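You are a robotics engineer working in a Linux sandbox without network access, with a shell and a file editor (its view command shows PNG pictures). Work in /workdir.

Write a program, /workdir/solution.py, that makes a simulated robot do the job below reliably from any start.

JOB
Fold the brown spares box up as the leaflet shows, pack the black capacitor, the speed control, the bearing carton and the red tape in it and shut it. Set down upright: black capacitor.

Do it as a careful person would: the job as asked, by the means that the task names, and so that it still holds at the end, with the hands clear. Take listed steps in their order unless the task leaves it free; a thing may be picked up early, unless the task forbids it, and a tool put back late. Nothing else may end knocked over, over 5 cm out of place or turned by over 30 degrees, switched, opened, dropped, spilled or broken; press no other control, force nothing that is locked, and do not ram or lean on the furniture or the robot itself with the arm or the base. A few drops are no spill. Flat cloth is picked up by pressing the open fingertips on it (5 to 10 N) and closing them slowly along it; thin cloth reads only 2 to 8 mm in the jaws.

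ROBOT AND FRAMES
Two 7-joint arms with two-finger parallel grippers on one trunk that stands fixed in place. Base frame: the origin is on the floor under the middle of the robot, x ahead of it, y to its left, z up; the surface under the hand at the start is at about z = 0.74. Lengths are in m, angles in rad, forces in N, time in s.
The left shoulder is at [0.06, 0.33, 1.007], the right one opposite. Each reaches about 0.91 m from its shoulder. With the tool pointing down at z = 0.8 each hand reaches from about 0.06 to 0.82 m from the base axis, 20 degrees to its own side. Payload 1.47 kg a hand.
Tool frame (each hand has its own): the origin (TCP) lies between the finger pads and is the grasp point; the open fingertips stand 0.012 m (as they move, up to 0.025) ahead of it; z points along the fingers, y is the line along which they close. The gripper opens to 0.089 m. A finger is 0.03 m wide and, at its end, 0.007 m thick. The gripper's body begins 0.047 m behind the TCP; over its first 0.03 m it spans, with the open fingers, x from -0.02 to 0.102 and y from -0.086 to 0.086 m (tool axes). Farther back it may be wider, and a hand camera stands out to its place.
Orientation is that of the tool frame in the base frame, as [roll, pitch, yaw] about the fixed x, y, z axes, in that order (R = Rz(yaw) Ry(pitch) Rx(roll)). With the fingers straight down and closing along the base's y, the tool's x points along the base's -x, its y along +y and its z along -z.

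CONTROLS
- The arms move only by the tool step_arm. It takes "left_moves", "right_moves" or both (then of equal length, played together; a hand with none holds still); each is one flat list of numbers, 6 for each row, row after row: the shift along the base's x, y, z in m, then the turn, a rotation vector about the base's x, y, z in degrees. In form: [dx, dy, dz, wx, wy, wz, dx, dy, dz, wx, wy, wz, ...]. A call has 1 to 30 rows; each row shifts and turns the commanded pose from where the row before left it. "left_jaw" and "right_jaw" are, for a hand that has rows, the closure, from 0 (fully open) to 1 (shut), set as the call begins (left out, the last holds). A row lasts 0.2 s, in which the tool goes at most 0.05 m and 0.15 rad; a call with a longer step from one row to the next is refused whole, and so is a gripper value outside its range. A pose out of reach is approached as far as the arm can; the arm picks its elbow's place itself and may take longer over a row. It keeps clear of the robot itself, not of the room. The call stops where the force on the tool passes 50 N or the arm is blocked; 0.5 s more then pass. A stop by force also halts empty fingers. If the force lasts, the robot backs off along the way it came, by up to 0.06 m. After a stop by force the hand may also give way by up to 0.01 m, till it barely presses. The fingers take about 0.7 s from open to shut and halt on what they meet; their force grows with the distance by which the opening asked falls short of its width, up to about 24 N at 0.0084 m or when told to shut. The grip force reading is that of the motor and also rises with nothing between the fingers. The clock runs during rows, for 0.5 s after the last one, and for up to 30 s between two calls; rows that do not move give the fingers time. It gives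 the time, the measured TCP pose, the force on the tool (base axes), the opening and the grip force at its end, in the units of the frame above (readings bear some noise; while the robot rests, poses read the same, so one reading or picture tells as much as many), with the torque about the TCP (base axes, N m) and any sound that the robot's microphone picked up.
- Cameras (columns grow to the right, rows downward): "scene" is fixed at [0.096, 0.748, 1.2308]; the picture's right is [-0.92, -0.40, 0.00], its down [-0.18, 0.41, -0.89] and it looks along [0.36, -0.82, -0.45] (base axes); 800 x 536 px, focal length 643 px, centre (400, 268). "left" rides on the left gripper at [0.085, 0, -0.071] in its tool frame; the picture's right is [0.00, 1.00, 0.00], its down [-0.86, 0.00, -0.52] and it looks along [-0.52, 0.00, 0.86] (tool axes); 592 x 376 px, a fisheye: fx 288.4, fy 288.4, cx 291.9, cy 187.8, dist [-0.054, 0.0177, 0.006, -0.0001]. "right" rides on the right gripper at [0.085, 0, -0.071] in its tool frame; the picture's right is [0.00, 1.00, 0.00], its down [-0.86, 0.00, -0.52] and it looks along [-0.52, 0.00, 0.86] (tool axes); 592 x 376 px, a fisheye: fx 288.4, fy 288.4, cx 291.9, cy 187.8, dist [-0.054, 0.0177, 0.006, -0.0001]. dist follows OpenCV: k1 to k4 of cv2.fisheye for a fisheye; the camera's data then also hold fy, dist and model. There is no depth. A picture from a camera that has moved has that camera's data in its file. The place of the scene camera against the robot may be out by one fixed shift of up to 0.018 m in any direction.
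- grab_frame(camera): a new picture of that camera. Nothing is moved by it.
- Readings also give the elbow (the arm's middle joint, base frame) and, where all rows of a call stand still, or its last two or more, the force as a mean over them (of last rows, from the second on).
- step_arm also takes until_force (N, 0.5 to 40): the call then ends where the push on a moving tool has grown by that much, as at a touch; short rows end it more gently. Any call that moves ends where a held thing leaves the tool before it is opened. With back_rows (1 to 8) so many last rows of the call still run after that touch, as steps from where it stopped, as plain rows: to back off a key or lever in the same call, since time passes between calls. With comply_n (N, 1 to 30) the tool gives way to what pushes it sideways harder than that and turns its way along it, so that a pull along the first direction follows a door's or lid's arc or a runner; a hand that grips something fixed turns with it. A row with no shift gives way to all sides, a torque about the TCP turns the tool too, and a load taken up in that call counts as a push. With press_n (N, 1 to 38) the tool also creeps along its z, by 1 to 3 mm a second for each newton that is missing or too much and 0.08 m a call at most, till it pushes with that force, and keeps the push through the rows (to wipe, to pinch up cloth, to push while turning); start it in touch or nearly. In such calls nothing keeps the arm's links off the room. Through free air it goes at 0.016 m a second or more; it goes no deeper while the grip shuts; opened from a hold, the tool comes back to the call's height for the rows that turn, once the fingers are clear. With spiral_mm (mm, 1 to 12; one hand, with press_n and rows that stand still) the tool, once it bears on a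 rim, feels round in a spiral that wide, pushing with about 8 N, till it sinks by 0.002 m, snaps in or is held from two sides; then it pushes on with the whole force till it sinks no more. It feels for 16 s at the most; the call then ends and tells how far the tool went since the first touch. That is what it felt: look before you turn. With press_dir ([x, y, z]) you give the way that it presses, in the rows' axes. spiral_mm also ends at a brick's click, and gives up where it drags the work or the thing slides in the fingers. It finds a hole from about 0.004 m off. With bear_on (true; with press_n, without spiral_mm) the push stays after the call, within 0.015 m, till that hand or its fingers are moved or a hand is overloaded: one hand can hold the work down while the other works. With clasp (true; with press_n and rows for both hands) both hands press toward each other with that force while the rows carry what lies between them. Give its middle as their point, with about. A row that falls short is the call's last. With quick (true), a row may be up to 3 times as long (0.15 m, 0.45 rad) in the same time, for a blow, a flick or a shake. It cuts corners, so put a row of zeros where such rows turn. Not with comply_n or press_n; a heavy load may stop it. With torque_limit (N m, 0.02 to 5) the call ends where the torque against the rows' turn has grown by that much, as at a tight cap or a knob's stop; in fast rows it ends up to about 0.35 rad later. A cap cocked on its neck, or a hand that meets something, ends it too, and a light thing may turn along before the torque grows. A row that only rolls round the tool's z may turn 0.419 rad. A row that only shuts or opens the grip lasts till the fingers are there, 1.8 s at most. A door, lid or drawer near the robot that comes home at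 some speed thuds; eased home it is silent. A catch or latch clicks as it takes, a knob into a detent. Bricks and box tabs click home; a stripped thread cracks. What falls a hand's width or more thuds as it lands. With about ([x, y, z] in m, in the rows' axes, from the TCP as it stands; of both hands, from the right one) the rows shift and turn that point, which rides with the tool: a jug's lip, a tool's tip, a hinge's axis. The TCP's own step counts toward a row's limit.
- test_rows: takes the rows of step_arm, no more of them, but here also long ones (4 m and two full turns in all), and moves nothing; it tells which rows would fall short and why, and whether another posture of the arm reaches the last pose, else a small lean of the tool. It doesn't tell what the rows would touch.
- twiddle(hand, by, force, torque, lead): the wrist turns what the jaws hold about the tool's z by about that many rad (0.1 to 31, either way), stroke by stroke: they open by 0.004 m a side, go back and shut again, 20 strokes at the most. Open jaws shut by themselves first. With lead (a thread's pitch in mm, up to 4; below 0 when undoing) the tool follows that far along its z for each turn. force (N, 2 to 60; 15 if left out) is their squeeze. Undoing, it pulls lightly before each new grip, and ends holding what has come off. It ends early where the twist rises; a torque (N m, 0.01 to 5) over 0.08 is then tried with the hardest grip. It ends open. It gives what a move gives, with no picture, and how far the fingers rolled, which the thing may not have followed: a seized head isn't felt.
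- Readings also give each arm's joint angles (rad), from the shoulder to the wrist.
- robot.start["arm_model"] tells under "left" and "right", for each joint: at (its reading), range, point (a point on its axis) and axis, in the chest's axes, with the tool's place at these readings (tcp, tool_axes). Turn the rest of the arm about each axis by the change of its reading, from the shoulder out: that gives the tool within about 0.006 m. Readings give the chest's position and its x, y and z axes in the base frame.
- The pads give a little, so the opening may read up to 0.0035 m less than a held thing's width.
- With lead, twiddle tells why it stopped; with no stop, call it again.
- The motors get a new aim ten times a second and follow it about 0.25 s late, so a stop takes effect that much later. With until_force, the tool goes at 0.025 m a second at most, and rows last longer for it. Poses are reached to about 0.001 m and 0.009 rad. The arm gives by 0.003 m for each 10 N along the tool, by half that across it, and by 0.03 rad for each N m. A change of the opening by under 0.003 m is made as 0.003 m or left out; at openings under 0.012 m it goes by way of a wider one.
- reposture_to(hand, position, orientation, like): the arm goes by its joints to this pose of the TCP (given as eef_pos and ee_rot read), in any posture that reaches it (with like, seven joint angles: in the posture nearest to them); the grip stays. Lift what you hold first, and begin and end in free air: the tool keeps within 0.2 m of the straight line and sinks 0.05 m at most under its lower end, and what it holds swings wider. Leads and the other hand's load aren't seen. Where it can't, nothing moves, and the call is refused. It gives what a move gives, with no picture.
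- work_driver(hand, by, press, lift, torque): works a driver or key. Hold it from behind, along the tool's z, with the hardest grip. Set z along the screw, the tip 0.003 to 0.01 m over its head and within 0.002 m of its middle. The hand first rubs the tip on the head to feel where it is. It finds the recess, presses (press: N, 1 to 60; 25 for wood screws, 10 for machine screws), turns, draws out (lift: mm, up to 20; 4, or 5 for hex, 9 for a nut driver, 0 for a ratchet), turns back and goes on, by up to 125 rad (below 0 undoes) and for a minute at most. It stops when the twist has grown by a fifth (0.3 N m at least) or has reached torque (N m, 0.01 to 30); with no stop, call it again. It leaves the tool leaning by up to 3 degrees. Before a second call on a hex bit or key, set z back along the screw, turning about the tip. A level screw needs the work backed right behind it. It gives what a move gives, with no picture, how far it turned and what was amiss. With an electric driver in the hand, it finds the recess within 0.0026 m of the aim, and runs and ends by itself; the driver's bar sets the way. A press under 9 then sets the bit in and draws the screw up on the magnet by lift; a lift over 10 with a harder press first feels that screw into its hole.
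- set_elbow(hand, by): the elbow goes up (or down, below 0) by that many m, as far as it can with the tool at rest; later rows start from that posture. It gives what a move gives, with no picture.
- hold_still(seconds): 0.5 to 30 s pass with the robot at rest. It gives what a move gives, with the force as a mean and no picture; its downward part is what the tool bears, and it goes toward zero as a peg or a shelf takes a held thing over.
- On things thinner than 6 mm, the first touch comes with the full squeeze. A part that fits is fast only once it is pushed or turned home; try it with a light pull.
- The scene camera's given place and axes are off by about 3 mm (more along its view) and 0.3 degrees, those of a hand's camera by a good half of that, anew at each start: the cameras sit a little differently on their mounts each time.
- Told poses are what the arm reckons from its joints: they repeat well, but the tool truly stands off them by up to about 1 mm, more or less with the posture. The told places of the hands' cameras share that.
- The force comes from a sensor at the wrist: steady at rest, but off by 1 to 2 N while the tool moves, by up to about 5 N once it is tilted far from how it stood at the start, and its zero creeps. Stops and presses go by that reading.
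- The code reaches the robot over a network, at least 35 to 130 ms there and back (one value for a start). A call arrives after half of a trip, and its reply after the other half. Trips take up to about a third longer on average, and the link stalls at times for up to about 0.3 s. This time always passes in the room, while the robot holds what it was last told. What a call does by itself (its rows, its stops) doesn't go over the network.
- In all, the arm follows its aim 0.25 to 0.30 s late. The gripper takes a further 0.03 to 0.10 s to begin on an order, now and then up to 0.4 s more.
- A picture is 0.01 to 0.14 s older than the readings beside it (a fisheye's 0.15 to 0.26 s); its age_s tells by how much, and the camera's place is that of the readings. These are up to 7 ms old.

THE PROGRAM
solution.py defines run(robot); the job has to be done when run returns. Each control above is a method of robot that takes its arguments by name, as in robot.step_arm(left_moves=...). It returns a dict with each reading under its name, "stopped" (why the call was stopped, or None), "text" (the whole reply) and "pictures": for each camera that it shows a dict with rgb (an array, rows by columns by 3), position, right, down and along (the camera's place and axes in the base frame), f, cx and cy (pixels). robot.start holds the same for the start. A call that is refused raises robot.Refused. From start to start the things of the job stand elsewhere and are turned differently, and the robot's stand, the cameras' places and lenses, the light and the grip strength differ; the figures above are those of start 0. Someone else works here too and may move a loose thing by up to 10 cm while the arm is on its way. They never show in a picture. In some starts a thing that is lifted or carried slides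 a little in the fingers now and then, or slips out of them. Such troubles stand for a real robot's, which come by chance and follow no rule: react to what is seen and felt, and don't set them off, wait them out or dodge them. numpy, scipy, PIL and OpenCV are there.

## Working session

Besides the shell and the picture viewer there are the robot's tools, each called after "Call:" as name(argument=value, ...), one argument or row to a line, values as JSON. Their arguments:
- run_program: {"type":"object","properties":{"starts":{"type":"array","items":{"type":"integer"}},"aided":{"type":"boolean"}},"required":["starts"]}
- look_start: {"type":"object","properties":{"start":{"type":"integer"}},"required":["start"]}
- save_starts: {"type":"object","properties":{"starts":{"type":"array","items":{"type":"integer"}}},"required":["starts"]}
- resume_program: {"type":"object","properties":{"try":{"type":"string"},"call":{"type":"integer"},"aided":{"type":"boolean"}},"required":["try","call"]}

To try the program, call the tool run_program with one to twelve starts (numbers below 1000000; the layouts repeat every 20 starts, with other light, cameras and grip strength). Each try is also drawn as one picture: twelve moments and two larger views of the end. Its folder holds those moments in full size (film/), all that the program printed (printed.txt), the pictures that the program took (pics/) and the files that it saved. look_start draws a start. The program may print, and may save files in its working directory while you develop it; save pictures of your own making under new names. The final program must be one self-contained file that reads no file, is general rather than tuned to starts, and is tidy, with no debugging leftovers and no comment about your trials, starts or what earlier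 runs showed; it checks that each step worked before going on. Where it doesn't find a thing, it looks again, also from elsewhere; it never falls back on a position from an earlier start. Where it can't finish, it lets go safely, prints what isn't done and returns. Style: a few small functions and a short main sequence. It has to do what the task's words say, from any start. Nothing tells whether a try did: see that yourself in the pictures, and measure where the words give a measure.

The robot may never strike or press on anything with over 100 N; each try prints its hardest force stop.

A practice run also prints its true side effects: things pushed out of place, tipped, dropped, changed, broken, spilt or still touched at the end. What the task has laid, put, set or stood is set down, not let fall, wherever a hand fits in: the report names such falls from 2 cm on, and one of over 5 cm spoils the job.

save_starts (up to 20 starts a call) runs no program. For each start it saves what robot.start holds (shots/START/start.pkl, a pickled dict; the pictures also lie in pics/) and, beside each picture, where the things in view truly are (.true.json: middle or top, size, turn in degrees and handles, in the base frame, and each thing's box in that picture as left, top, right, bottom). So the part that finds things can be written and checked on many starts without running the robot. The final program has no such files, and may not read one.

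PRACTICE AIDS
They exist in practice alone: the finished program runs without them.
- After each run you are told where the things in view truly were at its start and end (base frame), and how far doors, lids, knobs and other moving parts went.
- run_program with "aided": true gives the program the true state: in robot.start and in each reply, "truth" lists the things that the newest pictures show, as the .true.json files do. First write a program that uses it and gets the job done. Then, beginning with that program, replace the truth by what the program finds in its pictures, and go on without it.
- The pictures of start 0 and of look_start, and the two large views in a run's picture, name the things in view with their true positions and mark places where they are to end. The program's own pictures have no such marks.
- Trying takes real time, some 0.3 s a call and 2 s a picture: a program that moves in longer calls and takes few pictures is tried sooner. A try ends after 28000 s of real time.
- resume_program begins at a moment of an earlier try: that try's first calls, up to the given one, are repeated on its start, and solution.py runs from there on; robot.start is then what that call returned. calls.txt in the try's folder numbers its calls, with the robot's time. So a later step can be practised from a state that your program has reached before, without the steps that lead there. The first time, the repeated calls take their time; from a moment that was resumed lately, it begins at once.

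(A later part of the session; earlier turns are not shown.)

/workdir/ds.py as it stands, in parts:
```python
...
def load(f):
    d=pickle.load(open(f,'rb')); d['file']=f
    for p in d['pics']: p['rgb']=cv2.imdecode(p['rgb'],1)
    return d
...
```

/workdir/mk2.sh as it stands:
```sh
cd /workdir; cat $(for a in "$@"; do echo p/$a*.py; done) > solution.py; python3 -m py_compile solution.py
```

```bash
cd /workdir && cat p/d_pack.py p/e_main.py p/dev_truth.py
```

```text
# ---------------------------------------------------------------- packing

def choose_grip(hand, thing, obstacles):
    """The heading for the hand's camera that leaves the fingers most room and is easy on the wrist."""
    way = thing.frame.origin[:2] - hand.shoulder
    easiest, slack = (np.interp(np.linalg.norm(way), [620, 720], span) for span in ([35, 0], [30, 5]))

    def merit(yaw):
        width, turn = thing.width(yaw), abs(wrap(yaw - heading(way) - easiest))
        fingers = [(s * (width / 2 + v), u, 0) for s in (-1, 1) for v in (4, 13, 22) for u in (-25, -5, 15)]
        room = np.min([other.distance(Frame(*thing.frame.origin[:2], yaw).at(fingers)) for other in obstacles], axis=0)
        return np.minimum(room, 10).sum() / 3 - turn / slack - 99 * (turn > 92) - width / 3

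    return max(thing.frame.yaw + np.arange(0, 360, 15 if thing.name == "red tape" else 90), key=merit)


def gripping(point, yaw, tilt, width):
    """The pose in which the fingers, leaning back by the tilt, hold a spare whose foot is at the point."""
    return Frame(*point[:2], yaw).tool([0, 3 - tilt / 10, point[2] - TABLE + 3 + abs(15 * polar(tilt)[1])], U, (0, -tilt), width)


def carry(arms, box, thing, yaw, tilt, goal, clear):
    """Pick a spare up, carry it with its foot so far clear of the table and set it down at the goal."""
    hand, width = arms.right, thing.width(yaw)
    grip, place = gripping(thing.frame.at(thing.foot * Z), yaw, tilt, width), gripping(*goal, width)
    hand.fly(lifted(grip, 120), lifted(grip, 65), gap=width + 22)
    close = find_thing(snap(arms, "right"), box, thing.name, sizes=[thing.size])
    if not close or np.linalg.norm(close.frame.origin - thing.frame.origin) > 7:
        raise Trouble(f"the {thing.name} is no longer where it was")
    hand.go(lifted(grip, 42), step=15)
    hand.feel(grip, newtons=6)
    if hand.pose[0][2] > grip[0][2] + 8:
        raise Trouble(f"no room for the fingers beside the {thing.name}")
    hand.pinch(width - 4.5, width + 3, thing.name)
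    above = lifted(place, clear + TABLE - goal[0][2])
    hand.go(lifted(grip, clear - thing.foot), above, lifted(place, 22), step=28)
    hand.feel(lifted(place, -9), newtons=3)
    if hand.opening < width - 8:
        raise Trouble(f"the {thing.name} has slipped out")
    hand.jaws(width + 14)
    hand.fly(above)


def roll_over(arms, box, thing, yaw, tilt):
    """Lay a toppled spare on the middle of the board or, if it lies there, give it a quarter turn."""
    spot = box.board.frame.at(12 * Z)
    across = heading(spot[:2] - arms.right.shoulder) - 85
    askew = wrap(thing.frame.yaw + 90 - across, 180)
    if abs(askew) < 15 and np.linalg.norm(thing.frame.origin - spot) < 40:
        carry(arms, box, thing, across + askew, 46, (spot, across, -29), 45)
    else:
        carry(arms, box, thing, yaw, tilt, (spot, across + 120 + wrap(yaw - askew - across - 120, 180), tilt), box.clear)


def pack(arms, box, name):
    """Take a spare from wherever it is to its place in the tray; a toppled capacitor is stood up first."""
    spot = box.frame.at([*SPARES[name], CARD])
    tilt = np.clip((np.linalg.norm(spot[:2] - arms.right.shoulder) - 672) / 3.5, 8, 27)
    box.set_down.discard(name)
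    arms.withdraw([arms.left], 480, box.place[1] + 130)
    others = look_for_spare(arms, box, name)
    thing = others.pop(name)
    yaw = choose_grip(arms.right, thing, [*others.values(), *box.walls])
    if name == "black capacitor" and not (thing.standing and thing.lettered):
        roll_over(arms, box, thing, yaw, tilt)
    else:
        carry(arms, box, thing, yaw, tilt, (spot, box.rightward.yaw + 180, tilt), box.clear)
        box.set_down.add(name)


def packed(box):
    """The spares that have been set down in the tray and are seen on its floor, the capacitor upright."""
    return {name for name, thing in find_spares([picture for picture in box.pictures if picture.in_hand], box).items()
            if name in box.set_down and thing.foot < 16 and (np.abs(box.frame.of(thing.frame.origin)) < (85, 65, 1)).all()
            and (thing.standing or name != "black capacitor")}


# ---------------------------------------------------------------- the job

def perform(arms, box, step, *arguments, first=None, expect={}, done=lambda: True, tries=4):
    """Do a step, look whether the creases now stand within the expected angles, and else try again."""
    for _ in range(tries):
        if first:
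            first(arms, box)
        try:
            step(arms, box, *arguments)
        except Trouble as trouble:
            print(f"{step.__name__}: {trouble}")
            arms.let_go()
        if look_at_box(arms, box, expect) and done():
            return
    raise Trouble(f"could not {step.__name__.replace('_', ' ')}")


def bring_to_edge(arms, box):
    at_edge = lambda: box.overhang > 0.5 * box.wanted_overhang + 7
    if not at_edge():
        perform(arms, box, push_to_edge, done=at_edge, tries=10)


def prop_lid(arms, box):
    if box.angles["back"] < 7:
        perform(arms, box, raise_back, 42, expect={"back": (7, 22)})


def lower_lid(arms, box):
    if box.angles["back"] + box.angles["lid"] < 130:
        wings = {side + " wing": (45, 130) for side in SIDES}
        perform(arms, box, tuck_wings, expect={"back": (72, 96), "lid": (48, 84)} | wings)


def fold_box(arms, box):
    perform(arms, box, crease_far_side, first=bring_to_edge, expect={"far": (9, 30)})
    perform(arms, box, fold_near_side, first=bring_to_edge, expect={"near": (68, 100)})
    perform(arms, box, move_to_work_place, done=lambda: box.is_at(box.work_place))
    perform(arms, box, fold_far_side, expect={"far": (68, 100)})
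    for end in ENDS:
        for side in SIDES:
            perform(arms, box, fold_ear, SIDES[side], ENDS[end], expect={f"{side} {end} ear": (78, 112)})
    perform(arms, box, crease_front, expect={"front": (25, 55)}, tries=8)
    perform(arms, box, roll_front, expect={"front": (80, 100), "top": (60, 110), "inner": (70, 120)}, done=lambda: arms.clicks > 1)
    if box.lid_side < 0:
        perform(arms, box, move_to_middle, done=lambda: box.is_at(box.middle_place))
    perform(arms, box, raise_back, 88, expect={"back": (24, 42)})
    for side in SIDES:
        perform(arms, box, fold_wing, SIDES[side], expect={side + " wing": (18, 58)})
    perform(arms, box, fold_flap, expect={"back": (-10, 20), "flap": (84, 114)})
    prop_lid(arms, box)


def pack_box(arms, box):
    for name in [*SPARES] * 2:
        if name not in packed(box):
            perform(arms, box, pack, name, expect={"back": (-5, 25)}, done=lambda: name in packed(box), tries=14)
    if len(packed(box)) < len(SPARES):
        raise Trouble("not all the spares are in the box")


def shut_box(arms, box):
    perform(arms, box, crease_lid, first=prop_lid, expect={"back": (32, 65), "lid": (10, 42)})
    if box.lid_side > 0:
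        perform(arms, box, move_to_middle, done=lambda: box.is_at(box.middle_place))
    perform(arms, box, press_lid_shut, first=lower_lid, expect={"back": (82, 98), "lid": (84, 98)},
            done=lambda: box.angles["back"] + box.angles["lid"] > 177)


def run(robot):
    arms, stages = Arms(robot), {"folded": fold_box, "packed": pack_box, "shut": shut_box}
    try:
        box = survey(arms)
        for name in list(stages):
            stages[name](arms, box)
            del stages[name]
    except (Trouble, robot.Refused) as trouble:
        print(f"Stopped: {trouble}. The box is not {' or '.join(stages)}.")
        arms.let_go()

import pickle
np.set_printoptions(suppress=True, precision=1, linewidth=200)
LOG, TRUE = [], {}
def true_place(T):
    T = {n[17:]: t for n, t in T.items() if n.startswith("brown spares box")}
    pts = [((0, 0), T[""]["centre"])]
    for n, q in (("left side", (-96.5, 0)), ("right side", (96.5, 0)), ("front wall", (0, -81.3)), ("back wall", (0, 81.6))):
        if n in T: pts.append((q, T[n]["pivot"]))
    a = np.array([complex(*p[0]) for p in pts]); c = np.array([complex(*p[1][:2]) for p in pts]) * 1e3
    w = ((c - c.mean()) * np.conj(a - a.mean())).sum() + 3000 * np.exp(1j * np.radians(T[""]["yaw"]))
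    w /= abs(w)
    o = c.mean() - w * a.mean()
    return np.array([o.real, o.imag, wrap(np.degrees(np.angle(w)) + 90)])
def true_angles(T, lid_side):
    N = dict(zip(("right", "left"), ("near", "far")[::lid_side]))
    M = {"front wall": "front", "wall top": "top", "inner wall": "inner", "back wall": "back", "lid": "lid", "lid flap": "flap"}
    for a, b in N.items():
        M.update({a + " side": b, a + " front ear": b + " front ear", a + " back ear": b + " back ear", a + " lid wing": b + " wing"})
    return {M[n[17:]]: t["now"] for n, t in T.items() if n[17:] in M}
# end of helpers
def caller():
    import sys
    f = sys._getframe(1); names = []
    while f and f.f_code.co_name not in ("perform", "run"):
        names.append(f.f_code.co_name); f = f.f_back
    return f.f_locals["step"].__name__ + ("" if "look_at_box" in names else ":" + names[1]) if f.f_code.co_name == "perform" else names[-2]
def snap(arms, *cameras):
    arms.wait(0.5)
    gaps = {"left": arms.left.opening, "right": arms.right.opening, "scene": 0}
    pics, out, T = [], [], {}
    for c in cameras:
        r = arms.robot.grab_frame(camera=c)
        out.append(Picture(r["pictures"][c], arms.mounts[list(gaps).index(c)], gaps[c]))
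        p = dict(r["pictures"][c]); p["rgb"] = cv2.imencode(".png", p["rgb"])[1]; p["cam"] = c
        pics.append(p)
        T.update({t["name"]: t for t in r.get("truth") or []})
    TRUE.update(T); LOG.append(1)
    pickle.dump(dict(tag=caller(), pics=pics, truth=T, open=[arms.left.opening, arms.right.opening], mounts=arms.mounts.copy(), t=arms.reply["clock"], state=STATE and dict(STATE)), open("look%03d.pkl" % len(LOG), "wb"))
    print("%.0f look %d" % (arms.reply["clock"], len(LOG) - 1), file=TRACE)
    return out
STATE = {}
LOOKS_TXT = open("looks.txt", "w")
_look_at_box = look_at_box
def look_at_box(arms, box, expect):
    STATE.update(place=box.place, angles=dict(box.angles), expect=expect, edge=box.edge, board=[*box.board.frame.origin[:2], box.board.frame.yaw, 0])
    good = _look_at_box(arms, box, expect)
    STATE.update(place=box.place, angles=dict(box.angles))
    aided = "brown spares box" in TRUE
    ta = true_angles(TRUE, box.lid_side)
    v = np.r_[box.place, list(box.angles.values())]
    print("%d %s %d,%d,%d" % (arms.reply["clock"], caller()[-7:], *box.place.round()), *["e%.0f,%.0f,%.1f" % tuple(box.place - true_place(TRUE))] if aided else [],
          "s" + "".join("%d" % min(Fit(BoxShape(), [p]).share(v) * 10 + .5, 9) for p in box.pictures),
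          *["%s%.0f%s" % ("".join(w[0] for w in k.split()) if " " in k else k[:2], box.angles[k], "/%.0f" % ta[k] if k in ta else "") for k in expect], *["BAD"] * (not good), file=LOOKS_TXT, flush=True)
    if not good: print("%d BAD" % arms.reply["clock"], caller(), [round(box.angles[k]) for k in expect])
    return good
_calibrate = calibrate
def calibrate(arms, box):
    _calibrate(arms, box)
    print("edge", box.edge, "M", *arms.mounts[:, :3], file=LOOKS_TXT)
SHORT = {"left side": "LS", "right side": "RS", "left front ear": "LFE", "right front ear": "RFE", "left back ear": "LBE", "right back ear": "RBE",
         "front wall": "FW", "wall top": "WT", "inner wall": "IW", "back wall": "BW", "lid": "LID", "left lid wing": "LW", "right lid wing": "RW", "lid flap": "FL"}
SEEN = {}
def tsum(r):
    out = []
    for t in r.get("truth") or []:
        n = t["name"]; TRUE[n] = t
        if n in SPARES:
            k, v = n.split()[1][:4], np.array([*np.array(t["centre"]) * 1e3 - TABLE * Z, t["yaw"], t.get("tilt") or 0])
        elif n == "brown spares box": k, v = "box", np.array([*np.array(t["centre"]) * 1e3 - TABLE * Z, t["yaw"], t.get("tilt") or 0])
        elif n[17:] in SHORT: k, v = SHORT[n[17:]], np.array([t["now"]])
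        else: continue
        if k not in SEEN or np.abs(SEEN[k] - v).max() > 1.2:
            SEEN[k] = v; out.append(k + ",".join("%.0f" % x for x in v))
    return " ".join(sorted(out))
_play = Arms.play
TRACE = open("trace.txt", "w")
def play(self, rows, options):
    import sys
    _play(self, rows, options)
    f, names = sys._getframe(1), []
    while f and f.f_code.co_name not in ("perform", "run"):
        names.append("%s:%d" % (f.f_code.co_name, f.f_lineno)); f = f.f_back
    extra = [l[:200] for l in self.reply["text"].split("\n") if not l.startswith(("clock", "left_", "right_", "chest", "left joints", "right joints", "hardest", "stops so"))]
    print("%.0f" % self.reply["clock"], names[-1], *["%s %s F%s g%.1f e%d J%s" % (h.name[0], h.pose[0] - TABLE * Z, h.force, h.opening, h.reading("elbow")[1] * 1e3, h.reading("joint angles")) for h in rows[0]], *["(%s F%s)" % (h.name[0], h.force.round().astype(int)) for h in (self.left, self.right) if h not in rows[0] and np.abs(h.force).max() > 3], *extra, tsum(self.reply), file=TRACE, flush=True)
Arms.play = play

_run = run
def run(robot):
    import traceback
    try: _run(robot)
    except Exception as e: print("FAIL", repr(e)[:200], *["%s:%d" % (f.name, f.lineno) for f in traceback.extract_tb(e.__traceback__)][3:])
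```

```bash
cd /workdir && cat p/b_sight.py p/b_track.py; cat mk.sh tr.sh ed.py
```

```text
# ---------------------------------------------------------------- fitting outlines to pictures

def sharpness(shades, angle):
    """By how much the shades change faster right across a line at this angle than farther around it."""
    along, across = (np.mgrid[-4:5, -4:5].T @ polar(angle + turn) for turn in (0, 90))
    line = np.maximum(1 - np.abs(across), 0) * np.exp(-along ** 2 / 14)
    slopes = cv2.filter2D(cv2.filter2D(shades, -1, line), -1, across[3:6, 3:6])
    sharp, soft = (np.sqrt(np.einsum("ijk->ij", cv2.GaussianBlur(slopes, None, width) ** 2)) for width in (0.6, 2.4))
    return sharp - soft


class Picture:
    """A camera's picture. The mount is the camera's shift and turn from where it is said to be."""

    def __init__(self, data, mount, gap):
        self.data, self.mount, self.rgb, self.in_hand = data, mount, data["rgb"].astype(np.float32), "dist" in data
        self.focus, self.centre = np.array([data["f"], data.get("fy", data["f"])]), np.array([data["cx"], data["cy"]]) - 0.5
        self.offsets = np.dstack(np.indices(self.rgb.shape[:2])[::-1]) - self.centre
        aside, below = np.abs(self.offsets[..., 0]), self.offsets[..., 1]
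        fingers = below > np.interp(np.abs(aside - 1.3 * gap), [22, 42, 70, 130, 200], [15, 50, 90, 120, 140])
        self.clear = (~fingers & (np.hypot(aside, below) < 300)) | (not self.in_hand)

    @cached_property
    def edges(self):
        """How clearly, from 0 to 1, a sharp edge runs through each pixel in each of eight directions."""
        shades = np.dstack([np.log(self.rgb + 20), np.float32(0.2) * self.colours["blue"]])
        edges = np.array([sharpness(shades, 22.5 * k) for k in range(8)])
        return np.maximum(edges, 0) ** 2 / (edges ** 2 + (7 * np.median(np.abs(edges[:, self.clear]))) ** 2)

    @cached_property
    def near_edges(self):
        return self.spread(3)

    def spread(self, pixels):
        return np.array([cv2.dilate(edges, np.ones((pixels | 1, pixels | 1))) for edges in self.edges])

    @cached_property
    def colours(self):
        """A mask for each colour. The table's wood tells the tint and the brightness of the light."""
        red, green, blue = np.log(cv2.blur(self.rgb, (3, 3)) + 8).transpose(2, 0, 1)
        warmth, rosiness, light = red - blue, red + blue - 2 * green, np.maximum(red, blue)
        wood = self.clear & (warmth > 0.36) & (warmth < 0.8) & (rosiness < 0.2)
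        warmth, rosiness, light = (part - np.median(part[wood]) for part in (warmth, rosiness, light))
        grey = (np.abs(warmth + 0.43) < 0.14) & (rosiness < 0.25)
        glare = ((rosiness > 0.09) & (light > 0.15)) | (red > 5.5)
        masks = {"brown": (np.abs(warmth) < 0.24) & (rosiness < 0.25), "red": rosiness > 0.4, "blue": (warmth < -0.55) & (light < -0.2),
                 "orange": (warmth > 0.27 - 0.6 * glare) & (rosiness < 0.4) & (light > -0.9),
                 "white": grey & (light > -0.4), "black": (grey & (light < 0)) | (light < -1.5)}
        return {colour: binary_closing(binary_opening(mask), iterations=3) & self.clear for colour, mask in masks.items()}

    @property
    def camera(self):
        axes = np.c_[self.data["right"], self.data["down"], self.data["along"]]
        return (np.multiply(self.data["position"], 1e3) + axes @ self.mount[:3],
                axes @ cv2.Rodrigues(np.radians(self.mount[3:]))[0])

    def bend(self, angle):
        if self.in_hand:
            return angle * np.polyval([*self.data["dist"][::-1], 1], angle * angle)
        return np.tan(np.minimum(angle, 1.5))

    def project(self, points):
        eye, axes = self.camera
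        local = (points - eye) @ axes
        radius = np.hypot(local[..., :1], local[..., 1:2]) + 1e-9
        return self.centre + self.focus * local[..., :2] * self.bend(np.arctan2(radius, local[..., 2:])) / radius

    def trace(self, points, tangents, weights):
        """The pixels of points on an outline, its direction there, and their weights if they are in view."""
        pixels = self.project(points)
        runs = self.project(points + tangents) - pixels
        return pixels, np.arctan2(runs[..., 1], runs[..., 0]), weights * self.read(self.clear[None], pixels, 0)

    @staticmethod
    def read(maps, pixels, directions):
        count, rows, columns = maps.shape
        column, row = np.moveaxis(np.rint(pixels).astype(int), -1, 0)
        inside = (column > 2) & (column < columns - 3) & (row > 2) & (row < rows - 3)
        return maps[np.rint(directions * count / np.pi).astype(int) % count, row * inside, column * inside] * inside


class Fit:
    """Fits a shape to pictures.

    The shape turns its values (x, y, heading, ...) and a camera's place into points along its
    edges, their tangents and their weights, which are zero where they are hidden.
    """

    def __init__(self, shape, pictures):
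        self.shape, self.pictures = shape, pictures

    def traces(self, values):
        return [picture.trace(*self.shape(values, picture.camera[0])) for picture in self.pictures]

    def tally(self, values):
        """How much of the outline is seen, and how much should be. Lines that fall together count once."""
        total = np.zeros(2)
        for picture, trace in zip(self.pictures, self.traces(values)):
            pixels, directions, weights = (part[trace[2] > 0] for part in trace)
            one, other = KDTree(pixels).query_pairs(6, output_type="ndarray").T
            apart = (pixels[one] - pixels[other]) @ (1, 1j) / np.exp(1j * directions[one])
            together = (np.abs(apart.imag) < 3) * (np.abs(np.sin(directions[one] - directions[other])) < 0.5) * (1 - np.abs(apart) / 6)
            crowd = weights + sum(np.bincount(a, together * weights[b], len(weights)) for a, b in ((one, other), (other, one)))
            weights = weights / np.maximum(crowd, 1)
            total += picture.read(picture.near_edges, pixels, directions) @ weights, weights.sum()
        return total

    def score(self, values):
        return self.tally(values) @ (1, -0.5)

    def share(self, values):
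        seen, due = self.tally(values)
        return seen / (due + 5)

    def overlap(self, values, colour):
        """How well, from 0 to 1, the shape's silhouette agrees with the patch of this colour that lies there."""
        both, either = 0, 100
        for picture, (pixels, _, weights) in zip(self.pictures, self.traces(values)):
            if weights.any():
                inside = cv2.fillConvexPoly(np.zeros(picture.clear.shape, np.uint8), cv2.convexHull(np.int32(pixels + 0.5)), 1)
                patch = picture.colours[colour] & cv2.dilate(inside, np.ones((17, 17)))
                both, either = both + (patch & inside).sum(), either + (patch | inside & picture.clear).sum()
        return both / either

    def slide(self, values, span, turns, step):
        """The best of the shape's places within a span and at some turns from where it is."""
        shifts = np.mgrid[-span:span + 1:step, -span:span + 1:step, :1].reshape(3, -1).T
        pivot, scores = np.r_[values[:2], 0], np.zeros((len(turns), len(shifts)))
        for picture in self.pictures:
            maps, outline = picture.spread(step - 1), self.shape(values, picture.camera[0])
            points, tangents, weights = (part[outline[2] > 0][::1 + len(part) // 250] for part in outline)
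            for k, turn in enumerate(turns):
                moved = (points - pivot) @ rot(Z, -turn) + pivot + shifts[:, None]
                pixels, directions, counts = picture.trace(moved, tangents @ rot(Z, -turn), weights)
                scores[k] += ((picture.read(maps, pixels, directions) - 0.4) * counts).sum(1)
        k, shift = np.unravel_index(scores.argmax(), scores.shape)
        return np.r_[values[:3] + shifts[shift] + turns[k] * Z, values[3:]]

    def scan(self, values, index, choices):
        return max((np.r_[values[:index], choice, values[index + 1:]] for choice in choices), key=self.score)

    def refine(self, values, spreads):
        """Draw the outline onto the nearest edges. The spreads say how far each value may be out."""
        steps = np.diag(spreads)[spreads > 0]
        moved = np.zeros(len(steps))
        for span in (5, 4, 3, 2.5, 2.5):
            nudged = [self.traces(values + (moved + nudge) @ steps) for nudge in 0.01 * np.eye(len(steps))]
            slopes, misses = [np.eye(len(steps))], [-moved]
            for k, (pixels, directions, weights) in enumerate(self.traces(values + moved @ steps)):
                normals, offsets = np.c_[-np.sin(directions), np.cos(directions)], np.linspace(-span, span, 21)
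                probes = pixels[:, None] + offsets[:, None] * normals[:, None]
                found = Picture.read(self.pictures[k].edges, probes, directions[:, None])
                power = (found / (1.001 - found) * np.exp(-(offsets / span) ** 2)) ** 2 + 1e-9
                miss = (((np.rint(probes) - pixels[:, None]) * normals[:, None]).sum(2) * power).sum(1) / power.sum(1)
                trust = 0.5 * np.sqrt(weights / (1 + (2 * miss / span) ** 2)) * found.max(1) ** 2
                slope = np.array([((other[k][0] - pixels) * normals).sum(1) / 0.01 for other in nudged]).T
                slopes.append(slope * trust[:, None])
                misses.append(miss * trust)
            moved += np.linalg.lstsq(np.vstack(slopes), np.hstack(misses), rcond=None)[0]
        return values + moved @ steps


class MountFit(Fit):
    """Also fits how the three cameras sit on their mounts, as six more values for each."""

    def __init__(self, shape, pictures, mounts):
        super().__init__(shape, pictures)
        self.mounts = mounts

    def traces(self, values):
        self.mounts.flat = values[-18:]
        return super().traces(values[:-18])


def along_outline(corners, spacing):
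    """Points along a closed outline and the tangents there."""
    points, tangents = [], []
    for start, end in zip(corners, np.roll(corners, -1, axis=0)):
        count = int(np.linalg.norm(end - start) / spacing + 0.5)
        points += [start + (end - start) * (k + 0.5) / count for k in range(count)]
        tangents += [unit(end - start)] * count
    return np.array(points), np.array(tangents)


class BoxShape:
    """The box's edges. Its values are x, y, heading and the angle of each panel."""

    def __init__(self):
        outlines = [np.c_[outline, np.zeros(len(outline))] for *_, outline in PANELS.values()]
        self.bounds = np.array([(outline.min(0), outline.max(0)) for outline in outlines])
        parts = [along_outline(outline, 7) for outline in outlines]
        self.points, self.tangents = (np.vstack(column) for column in zip(*parts))
        self.owners = np.hstack([[k] * len(part[0]) for k, part in enumerate(parts)])
        normals = np.cross(self.tangents, Z)
        self.normals = normals * np.sign(np.vecdot(normals, self.points - self.bounds.mean(1)[self.owners]))[:, None]
        self.creases = np.full(len(self.points), -1)
        for k, (parent, pivot, outward, _) in enumerate(PANELS.values()):
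            within = ((self.points > self.bounds[k, 0] - 0.1) & (self.points < self.bounds[k, 1] + 0.1)).all(1)
            self.creases[within & (np.abs((self.points[:, :2] - pivot) @ outward) < 0.1) & bool(parent)] = k

    def __call__(self, values, eye):
        frame = Frame(*values[:3], mirrored=polar(values[2])[1] > 0)
        poses = {None: (frame.at(CARD / 2 * Z), frame.axes)}
        for (name, (parent, pivot, outward, _)), angle in zip(PANELS.items(), values[3:]):
            (origin, axes), pivot = poses[parent], np.r_[pivot, 0]
            turn = cv2.Rodrigues(np.radians(angle) * np.array([outward[1], -outward[0], 0]))[0]
            poses[name] = origin + axes @ (pivot - turn @ pivot), axes @ turn
        origins, axes = (np.array(column)[1:] for column in zip(*poses.values()))
        eyes = (eye - origins)[:, None] @ axes
        sights = eyes[self.owners, 0] - self.points
        rim_seen = np.where(self.creases < 0, np.tanh(np.vecdot(sights, self.normals) / 40), -1)
        outermost = self.points - np.outer(np.tanh(sights[:, 2] / 40) * rim_seen, CARD / 2 * Z)
        points = origins[self.owners] + (axes[self.owners] @ outermost[..., None])[..., 0]
        tangents = (axes[self.owners] @ self.tangents[..., None])[..., 0]
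        local = (points - origins[:, None]) @ axes
        behind = local[..., 2] * np.sign(eyes[..., 2]) < -1.5
        crossing = (local + (eyes - local) * local[..., 2:] / (local[..., 2:] - eyes[..., 2:] + 1e-9))[..., :2]
        hidden = (behind & ((crossing > self.bounds[:, :1, :2]) & (crossing < self.bounds[:, 1:, :2])).all(2)).any(0)
        weights = np.r_[np.clip(values[3:] / 60 - 0.3, 0, 0.4), 1][self.creases] * ~hidden
        return points, tangents, weights * np.linalg.norm(np.cross(tangents, unit(points - eye)), axis=1)


class BlockShape:
    """The edges of a block or a drum. Its values are x, y, heading and how high it stands over the table."""

    def __init__(self, size, drum=False):
        corners = np.array([polar(angle) for angle in range(0, 360, 10)] if drum else [(1, 1), (-1, 1), (-1, -1), (1, -1)])
        corners = np.c_[corners * size[:2] / 2, np.zeros(len(corners))]
        rim, runs = along_outline(corners, 5)
        posts = [(corner + z * Z, Z, corner * X, corner * Y) for corner in corners for z in np.arange(3, size[2], 5) if not drum]
        top = [(point + size[2] * Z, run, Z, Z) for point, run in zip(rim, runs)]
        foot = [(point, run, np.cross(run, Z), -Z) for point, run in zip(rim, runs)]
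        self.parts = np.swapaxes(top + foot + posts, 0, 1)

    def __call__(self, values, eye):
        points, tangents, *faces = self.parts @ rot(Z, -values[2])
        points = points + (*values[:2], TABLE + values[3])
        sights = unit(eye - points)
        return points, tangents, (np.vecdot(faces, sights) > 0).any(0) * np.linalg.norm(np.cross(tangents, sights), axis=1)


# ---------------------------------------------------------------- finding things

def snap(arms, *cameras):
    arms.wait(0.5)
    gaps = {"left": arms.left.opening, "right": arms.right.opening, "scene": 0}
    return [Picture(arms.robot.grab_frame(camera=name)["pictures"][name], arms.mounts[list(gaps).index(name)], gaps[name])
            for name in cameras]


def look(arms, x, y, roll=0):
    """Pictures of a place from both hands, and from the scene camera if the hands are not rolled."""
    arms.withdraw([arms.left, arms.right], x, y, roll)
    return snap(arms, "left", "right", *["scene"] * (roll == 0))


def colour_share(pictures, points, colour):
    """In what share of the pictures that show them the points have this colour."""
    votes, views = np.sum([[picture.read(mask[None], picture.project(points), 0) for mask in (picture.colours[colour], picture.clear)]
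                           for picture in pictures], axis=0)
    return votes / np.maximum(views, 1)


def find_edge(pictures):
    """The x at which the table begins."""
    grid = np.mgrid[190:520, -400:500:5, TABLE:TABLE + 1].T[0]
    rise = np.correlate(colour_share(pictures, grid, "brown").mean(0), np.repeat([-1 / 12, 1 / 12], 12))
    if rise.max() < 0.15:
        raise Trouble("the table's edge is not to be seen")
    return grid[0, rise.argmax() + 12, 0]


def shows_print(pictures, values, size):
    """Whether a block's top has light and dark marks on it."""
    top = Frame(*values[:3]).at(np.mgrid[-0.33:0.33:9j, -0.33:0.33:21j, 1:2].T[0] * (size[1], size[0], values[3] + size[2]))
    shades = [np.log(picture.read(picture.rgb[None, ..., 1], picture.project(top), 0) + 8) for picture in pictures
              if picture.read(picture.clear[None], picture.project(top), 0).all()]
    return bool(shades) and np.median([np.ptp(np.percentile(shade, (40, 92))) for shade in shades]) > 0.35


def find_thing(pictures, box, name, others=(), sizes=None):
    """The thing whose outline fits best round a patch of its colour, or None."""
    colour, sizes = LOOKS[name][0], sizes or LOOKS[name][1]
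    grid = np.mgrid[box.edge - 80:860:4, -580:540:4, :1].T[0]
    feet, radius = box.ground(grid) * (name != "board"), sum(sizes[0][:2]) // 4
    grid[..., 2] = TABLE + feet + 0.5 * sizes[0][2]
    coloured = colour_share(pictures, grid, colour) * ((grid[..., 0] > box.edge) | (feet > 0) | (name == "board"))
    near, around = (cv2.GaussianBlur(coloured, None, radius * share) for share in (0.17, 0.45))
    patches, found = near - 1.3 * around, [(1.1, None)]
    for other in others:
        patches[other.distance(grid) < 3] = 0
    for _ in range(3):
        peak = np.unravel_index(patches.argmax(), patches.shape)
        for size in sizes if patches[peak] > 0.1 else ():
            fit = Fit(BlockShape(size, drum=name == "red tape"), pictures)
            values = fit.slide(np.r_[grid[peak][:2], 0, feet[peak]], radius // 2 + 6, range(-90, 90, 2 + 100 // radius), 2 + radius // 40)
            values = fit.refine(values, np.array([3, 3, 4, 4]))
            thing = Thing(name, values, size, shows_print(pictures, values, size))
            found.append((fit.share(values) + fit.overlap(values, colour) + 0.06 * thing.standing * (1 + thing.lettered), thing))
        patches[np.linalg.norm(grid - grid[peak], axis=2) < 2 * radius] = 0
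    return max(found, key=lambda candidate: candidate[0])[1]


def find_spares(pictures, box):
    """The spares that the pictures show, by name. The gaudy ones are sought first, as glare can pass for white."""
    things = {}
    for name in LOOKS:
        if name in SPARES and (thing := find_thing(pictures, box, name, things.values())):
            things[name] = thing
    return things


def look_for_spare(arms, box, name):
    """Go over the table with the right hand till two pictures in a row show the spare; gives all spares seen."""
    things, pictures = find_spares(box.pictures, box), []
    for offset in ((0, 110), (0, 0), (90, 60), (90, 170), (-90, 170), (-90, 60)):
        x, y = things.get(name, box.board).frame.origin[:2] + offset
        if y > 120:
            y = min(y - 2 * offset[1], 130 - offset[1])
        arms.right.fly(Frame(0.4 * x + 320, max(y, -360), -90).tool([0, 0, 190], -V, ((x - 430) / 10, 0)), gap=0)
        pictures = pictures[-1:] + snap(arms, "right")
        if len(pictures) == 2 and name in (seen := find_spares(pictures, box)):
            return things | seen
    raise Trouble(f"the {name} is not to be found")


def fit_box(fit, place, angles, loose=(), wide=False):
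    """The box's values near a guess. The loose creases may stand at any angle."""
    spreads = np.r_[4, 4, 2, [8 if name in loose else 4 * (angles[name] != 0) for name in PANELS]]
    values = np.r_[place, list(angles.values())]
    if wide:
        values = fit.slide(values, 200, range(-48, 49, 3), 8)
    values = fit.refine(fit.slide(values, 36, range(-12, 13, 2), 4), spreads)
    for name in loose:
        values = fit.scan(values, 3 + list(PANELS).index(name), range(0, 131, 3))
    return fit.refine(values, spreads)


def look_at_box(arms, box, expect):
    """Measure the box anew, from more sides if need be, and tell whether its creases stand as expected."""
    guesses = [box.angles | {name: np.mean(span) for name, span in expect.items()}] + [box.angles] * bool(expect)
    box.pictures, seen = [], True
    for roll in (0, 60, -60):
        box.pictures += look(arms, *box.place[:2], roll)
        fit = Fit(BoxShape(), box.pictures)
        values = max((fit_box(fit, box.place, angles, expect, wide=not seen) for angles in guesses), key=fit.score)
        if seen := fit.share(values) > 0.62:
            box.place = values[:3]
            box.angles = box.angles | {name: angle for name, angle in zip(PANELS, values[3:]) if name in expect}
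            if (good := all(low <= box.angles[name] <= high for name, (low, high) in expect.items())) or roll:
                return good
    raise Trouble("the box is not to be found")


def calibrate(arms, box):
    """Find how the cameras sit on their mounts, from views of the flat blank with the hands rolled both ways."""
    left, right, scene = look(arms, *box.place[:2])
    values = fit_box(Fit(BoxShape(), [left, right]), box.place, box.angles)
    astray = Fit(BoxShape(), [scene]).slide(values, 60, [0], 3) - values
    scene.mount[:3] = -astray[:3] @ scene.camera[1]
    rolled = look(arms, *box.place[:2], 75) + look(arms, *box.place[:2], -75)
    spreads = np.r_[4, 4, 2, np.zeros(len(PANELS)), [1.2, 1.2, 2, 0.15, 0.15, 0.15] * 2, 10, 10, 10, 0.4, 0.4, 0.4]
    fit = MountFit(BoxShape(), [left, right, scene] + rolled, arms.mounts)
    values = fit.refine(np.r_[values[:3], np.zeros(len(PANELS)), arms.mounts.flat], spreads)
    box.place, arms.mounts.flat = values[:3], values[-18:]


def survey(arms):
    """Find the flat blank, the table's edge and the board."""
    for hand in (arms.left, arms.right):
        hand.straighten(hand.view(500, 110))
    pictures = []
    for x, y in ((500, 110), (560, 250), (470, 250)):
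        pictures += look(arms, x, y)[:2]
        fit = Fit(BoxShape(), pictures)
        values = max((fit_box(fit, (500, 230, yaw), dict.fromkeys(PANELS, 0), wide=True) for yaw in (-90, 90)), key=fit.score)
        box = Box(arms, values[:3], find_edge(pictures))
        box.board = find_thing(pictures, box, "board")
        if fit.share(values) > 0.62 and box.board:
            calibrate(arms, box)
            look_at_box(arms, box, {})
            return box
    raise Trouble("the blank or the board is not to be found")
sh mk2.sh a_ b_model b_sight b_track c_ d_ e_ "$@"
# tr.sh RUN regex [from,to]
grep -E "$2" /workdir/runs/$1*/trace.txt | sed 's/ e-*[0-9]* J\[[^]]*\]//g; s/  */ /g; s/\[ /[/g; s/ \]/]/g; s/; the commanded pose.*//; s/the force on the tool changed by as much as was asked/touch/' | cut -c1-${W:-190} | sed -n "${3:-1,\$}p"
def sub(f,a,b):
    import glob
    f=f if '.' in f else glob.glob('p/%s*.py'%f)[0]
    s=open(f).read(); assert a in s,(f,a); open(f,'w').write(s.replace(a,b))
```

```bash
cd /workdir && ls runs/055_start35 runs/055_start35/film; cat runs/055_start35/looks.txt; grep -n -A14 "fold_ear" runs/055_start35/trace.txt | sed 's/ J\[[^]]*\]//g' | cut -c1-260 | head -50
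```

```text
runs/055_start35:
calls.txt
film
film.png
look001.pkl
look002.pkl
look003.pkl
look004.pkl
look005.pkl
look006.pkl
look007.pkl
look008.pkl
look009.pkl
look010.pkl
look011.pkl
look012.pkl
look013.pkl
look014.pkl
looks.txt
pics
printed.txt
solution.py
trace.txt

runs/055_start35/film:
00_0s.png
01_13s.png
02_38s.png
03_55s.png
04_77s.png
05_89s.png
06_120s.png
07_140s.png
08_175s.png
09_203s.png
10_253s.png
11_286s.png
edge 285.0 M [0.2 0.2 3. ] [-0.1 -0.5  4.5] [ 13.3   8.6 -10.8]
46 _at_box 466,226,74 e-0,-1,0.2 s889
69 to_edge 434,216,84 e-7,-6,5.3 s999
88 to_edge 393,214,87 e-8,-2,1.6 s989
124 ar_side 390,219,85 e0,-2,0.0 s999 fa16/16
164 ar_side 390,221,85 e0,-1,0.2 s999 ne83/84
182 k_place 450,228,90 e1,-1,0.2 s889
224 ar_side 447,226,90 e-0,-0,0.3 s889 fa87/83
78:229 fold_ear:897 l [481.9 221.5  84. ] F[0.2 0.2 0.3] g0.0 e329 
79:230 fold_ear:897 l [481.8 221.4  12.7] F[-0.1  0.1  0.3] g0.0 e332 
80:232 fold_ear:897 l [481.2 221.8   3. ] F[-0.1 -2.7 21.9] g0.0 e333 
81:236 fold_ear:898 r [285.9  89.4  85.2] F[ 0.  -0.1  0.1] g60.0 e-266 (l F[ 0 -3 22]) 
82:238 fold_ear:898 r [286.   90.2  12.1] F[-0.1  0.2  0.1] g60.0 e-233 (l F[ 0 -3 22]) 
83:242 fold_ear:899 r [350.4 164.7  16.5] F[ 0.8 -0.5  0.3] g60.4 e-190 (l F[ 0 -3 22]) LFE134 LS80
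84:244 fold_ear:901 r [352.4 165.6  17.1] F[ 4.6  1.4 -3.7] g7.7 e-190 (l F[ 0 -3 22]) LFE172 LS89
85:246 fold_ear:902 r [378.9 167.2  16.6] F[-0.2  0.2  0.5] g60.0 e-188 (l F[ 0 -3 22]) LFE104
86:248 fold_ear:903 r [376.4 160.5  53. ] F[  3.6   7.3 -18. ] g64.8 e-203 (l F[-5 -4 44]) BW2 LFE99 LS71 box448,226,15,1,8
87-250 look_at_box:1309 l [475.4 223.4 131.1] F[0.2 0.  0. ] g0.0 e328 r [378.6 161.9 129.4] F[ 0.2 -0.1 -0.4] g64.4 e-223 BW-1 LFE103 LS60 box450,215,67,-4,20
88-253 look_at_box:1309 l [469.3 376.4 241. ] F[ 0.  -0.2  0.4] g0.0 e315 r [469.5  35.7 240.3] F[-0.2  0.6  0.1] g64.4 e-264 BW-4 LFE101 LS34 box520,-9,139,-97,46
89-254 look 11
90-258 look_at_box:1309 l [469.5 376.7 241. ] F[-0.2 -0.2  0.1] g0.0 e315 r [468.5  36.1 239.9] F[0.  0.5 0.1] g64.4 e-264 
91-261 look_at_box:1309 l [471.  377.1 239.6] F[-0.1 -0.3 -0.1] g0.0 e303 r [469.   36.9 240. ] F[ 0.5 -0.4 -0.7] g63.9 e-274 BW-2 LFE104 LS35 box535,50,140,-41,45
92-262 look 12
93-281 look_at_box:1309 l [471.  377.1 239.6] F[-0.1 -0.2 -0.1] g0.0 e303 r [469.   36.9 240. ] F[ 0.2 -0.3 -0.7] g63.9 e-274 LFE106 LS38 box535,44,141,-43,42
94-285 look_at_box:1309 l [471.4 376.9 240. ] F[-0.3 -0.1  0.2] g0.0 e329 r [468.8  37.6 239.8] F[ 0.5 -0.2 -0.3] g63.9 e-236 BW-1 LFE104 LS42 box441,-26,144,-160,39 capa403,-222,28,-163,0 tape362,-254,21,-158,0
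95-286 look 13
```

```bash
cd /workdir && cat ds.py; python3 -c "
import pickle,cv2,numpy as np
d=pickle.load(open('runs/055_start35/look012.pkl','rb'))
ims=[cv2.imdecode(p['rgb'],1)[...,::-1] for p in d['pics']]
print([p['cam'] for p in d['pics']])
a=np.zeros((1288,1600,3),np.uint8)
a[:752,:1184]=cv2.resize(ims[1],None,fx=2,fy=2)
a[752:,:800]=ims[2]
a[752:752+376,800:800+592]=ims[0]
cv2.imwrite('v/a.png',a)
"
```

```text
import pickle,glob,cv2,numpy as np
def load(f):
    d=pickle.load(open(f,'rb')); d['file']=f
    for p in d['pics']: p['rgb']=cv2.imdecode(p['rgb'],1)
    return d
def looks(run): return [load(f) for f in sorted(glob.glob('runs/%s*/look*.pkl'%run))]
def sheet(ims,n,f='v/a.png',scale=1):
    ims=list(ims); h,w=ims[0].shape[:2]; ims=[cv2.resize(i,(int(w*scale),int(h*scale)),interpolation=cv2.INTER_AREA) for i in ims]
    while len(ims)%n: ims.append(ims[0]*0)
    cv2.imwrite(f,np.vstack([np.hstack(ims[i:i+n]) for i in range(0,len(ims),n)])[:,:,::-1])
['left', 'right', 'scene']
```

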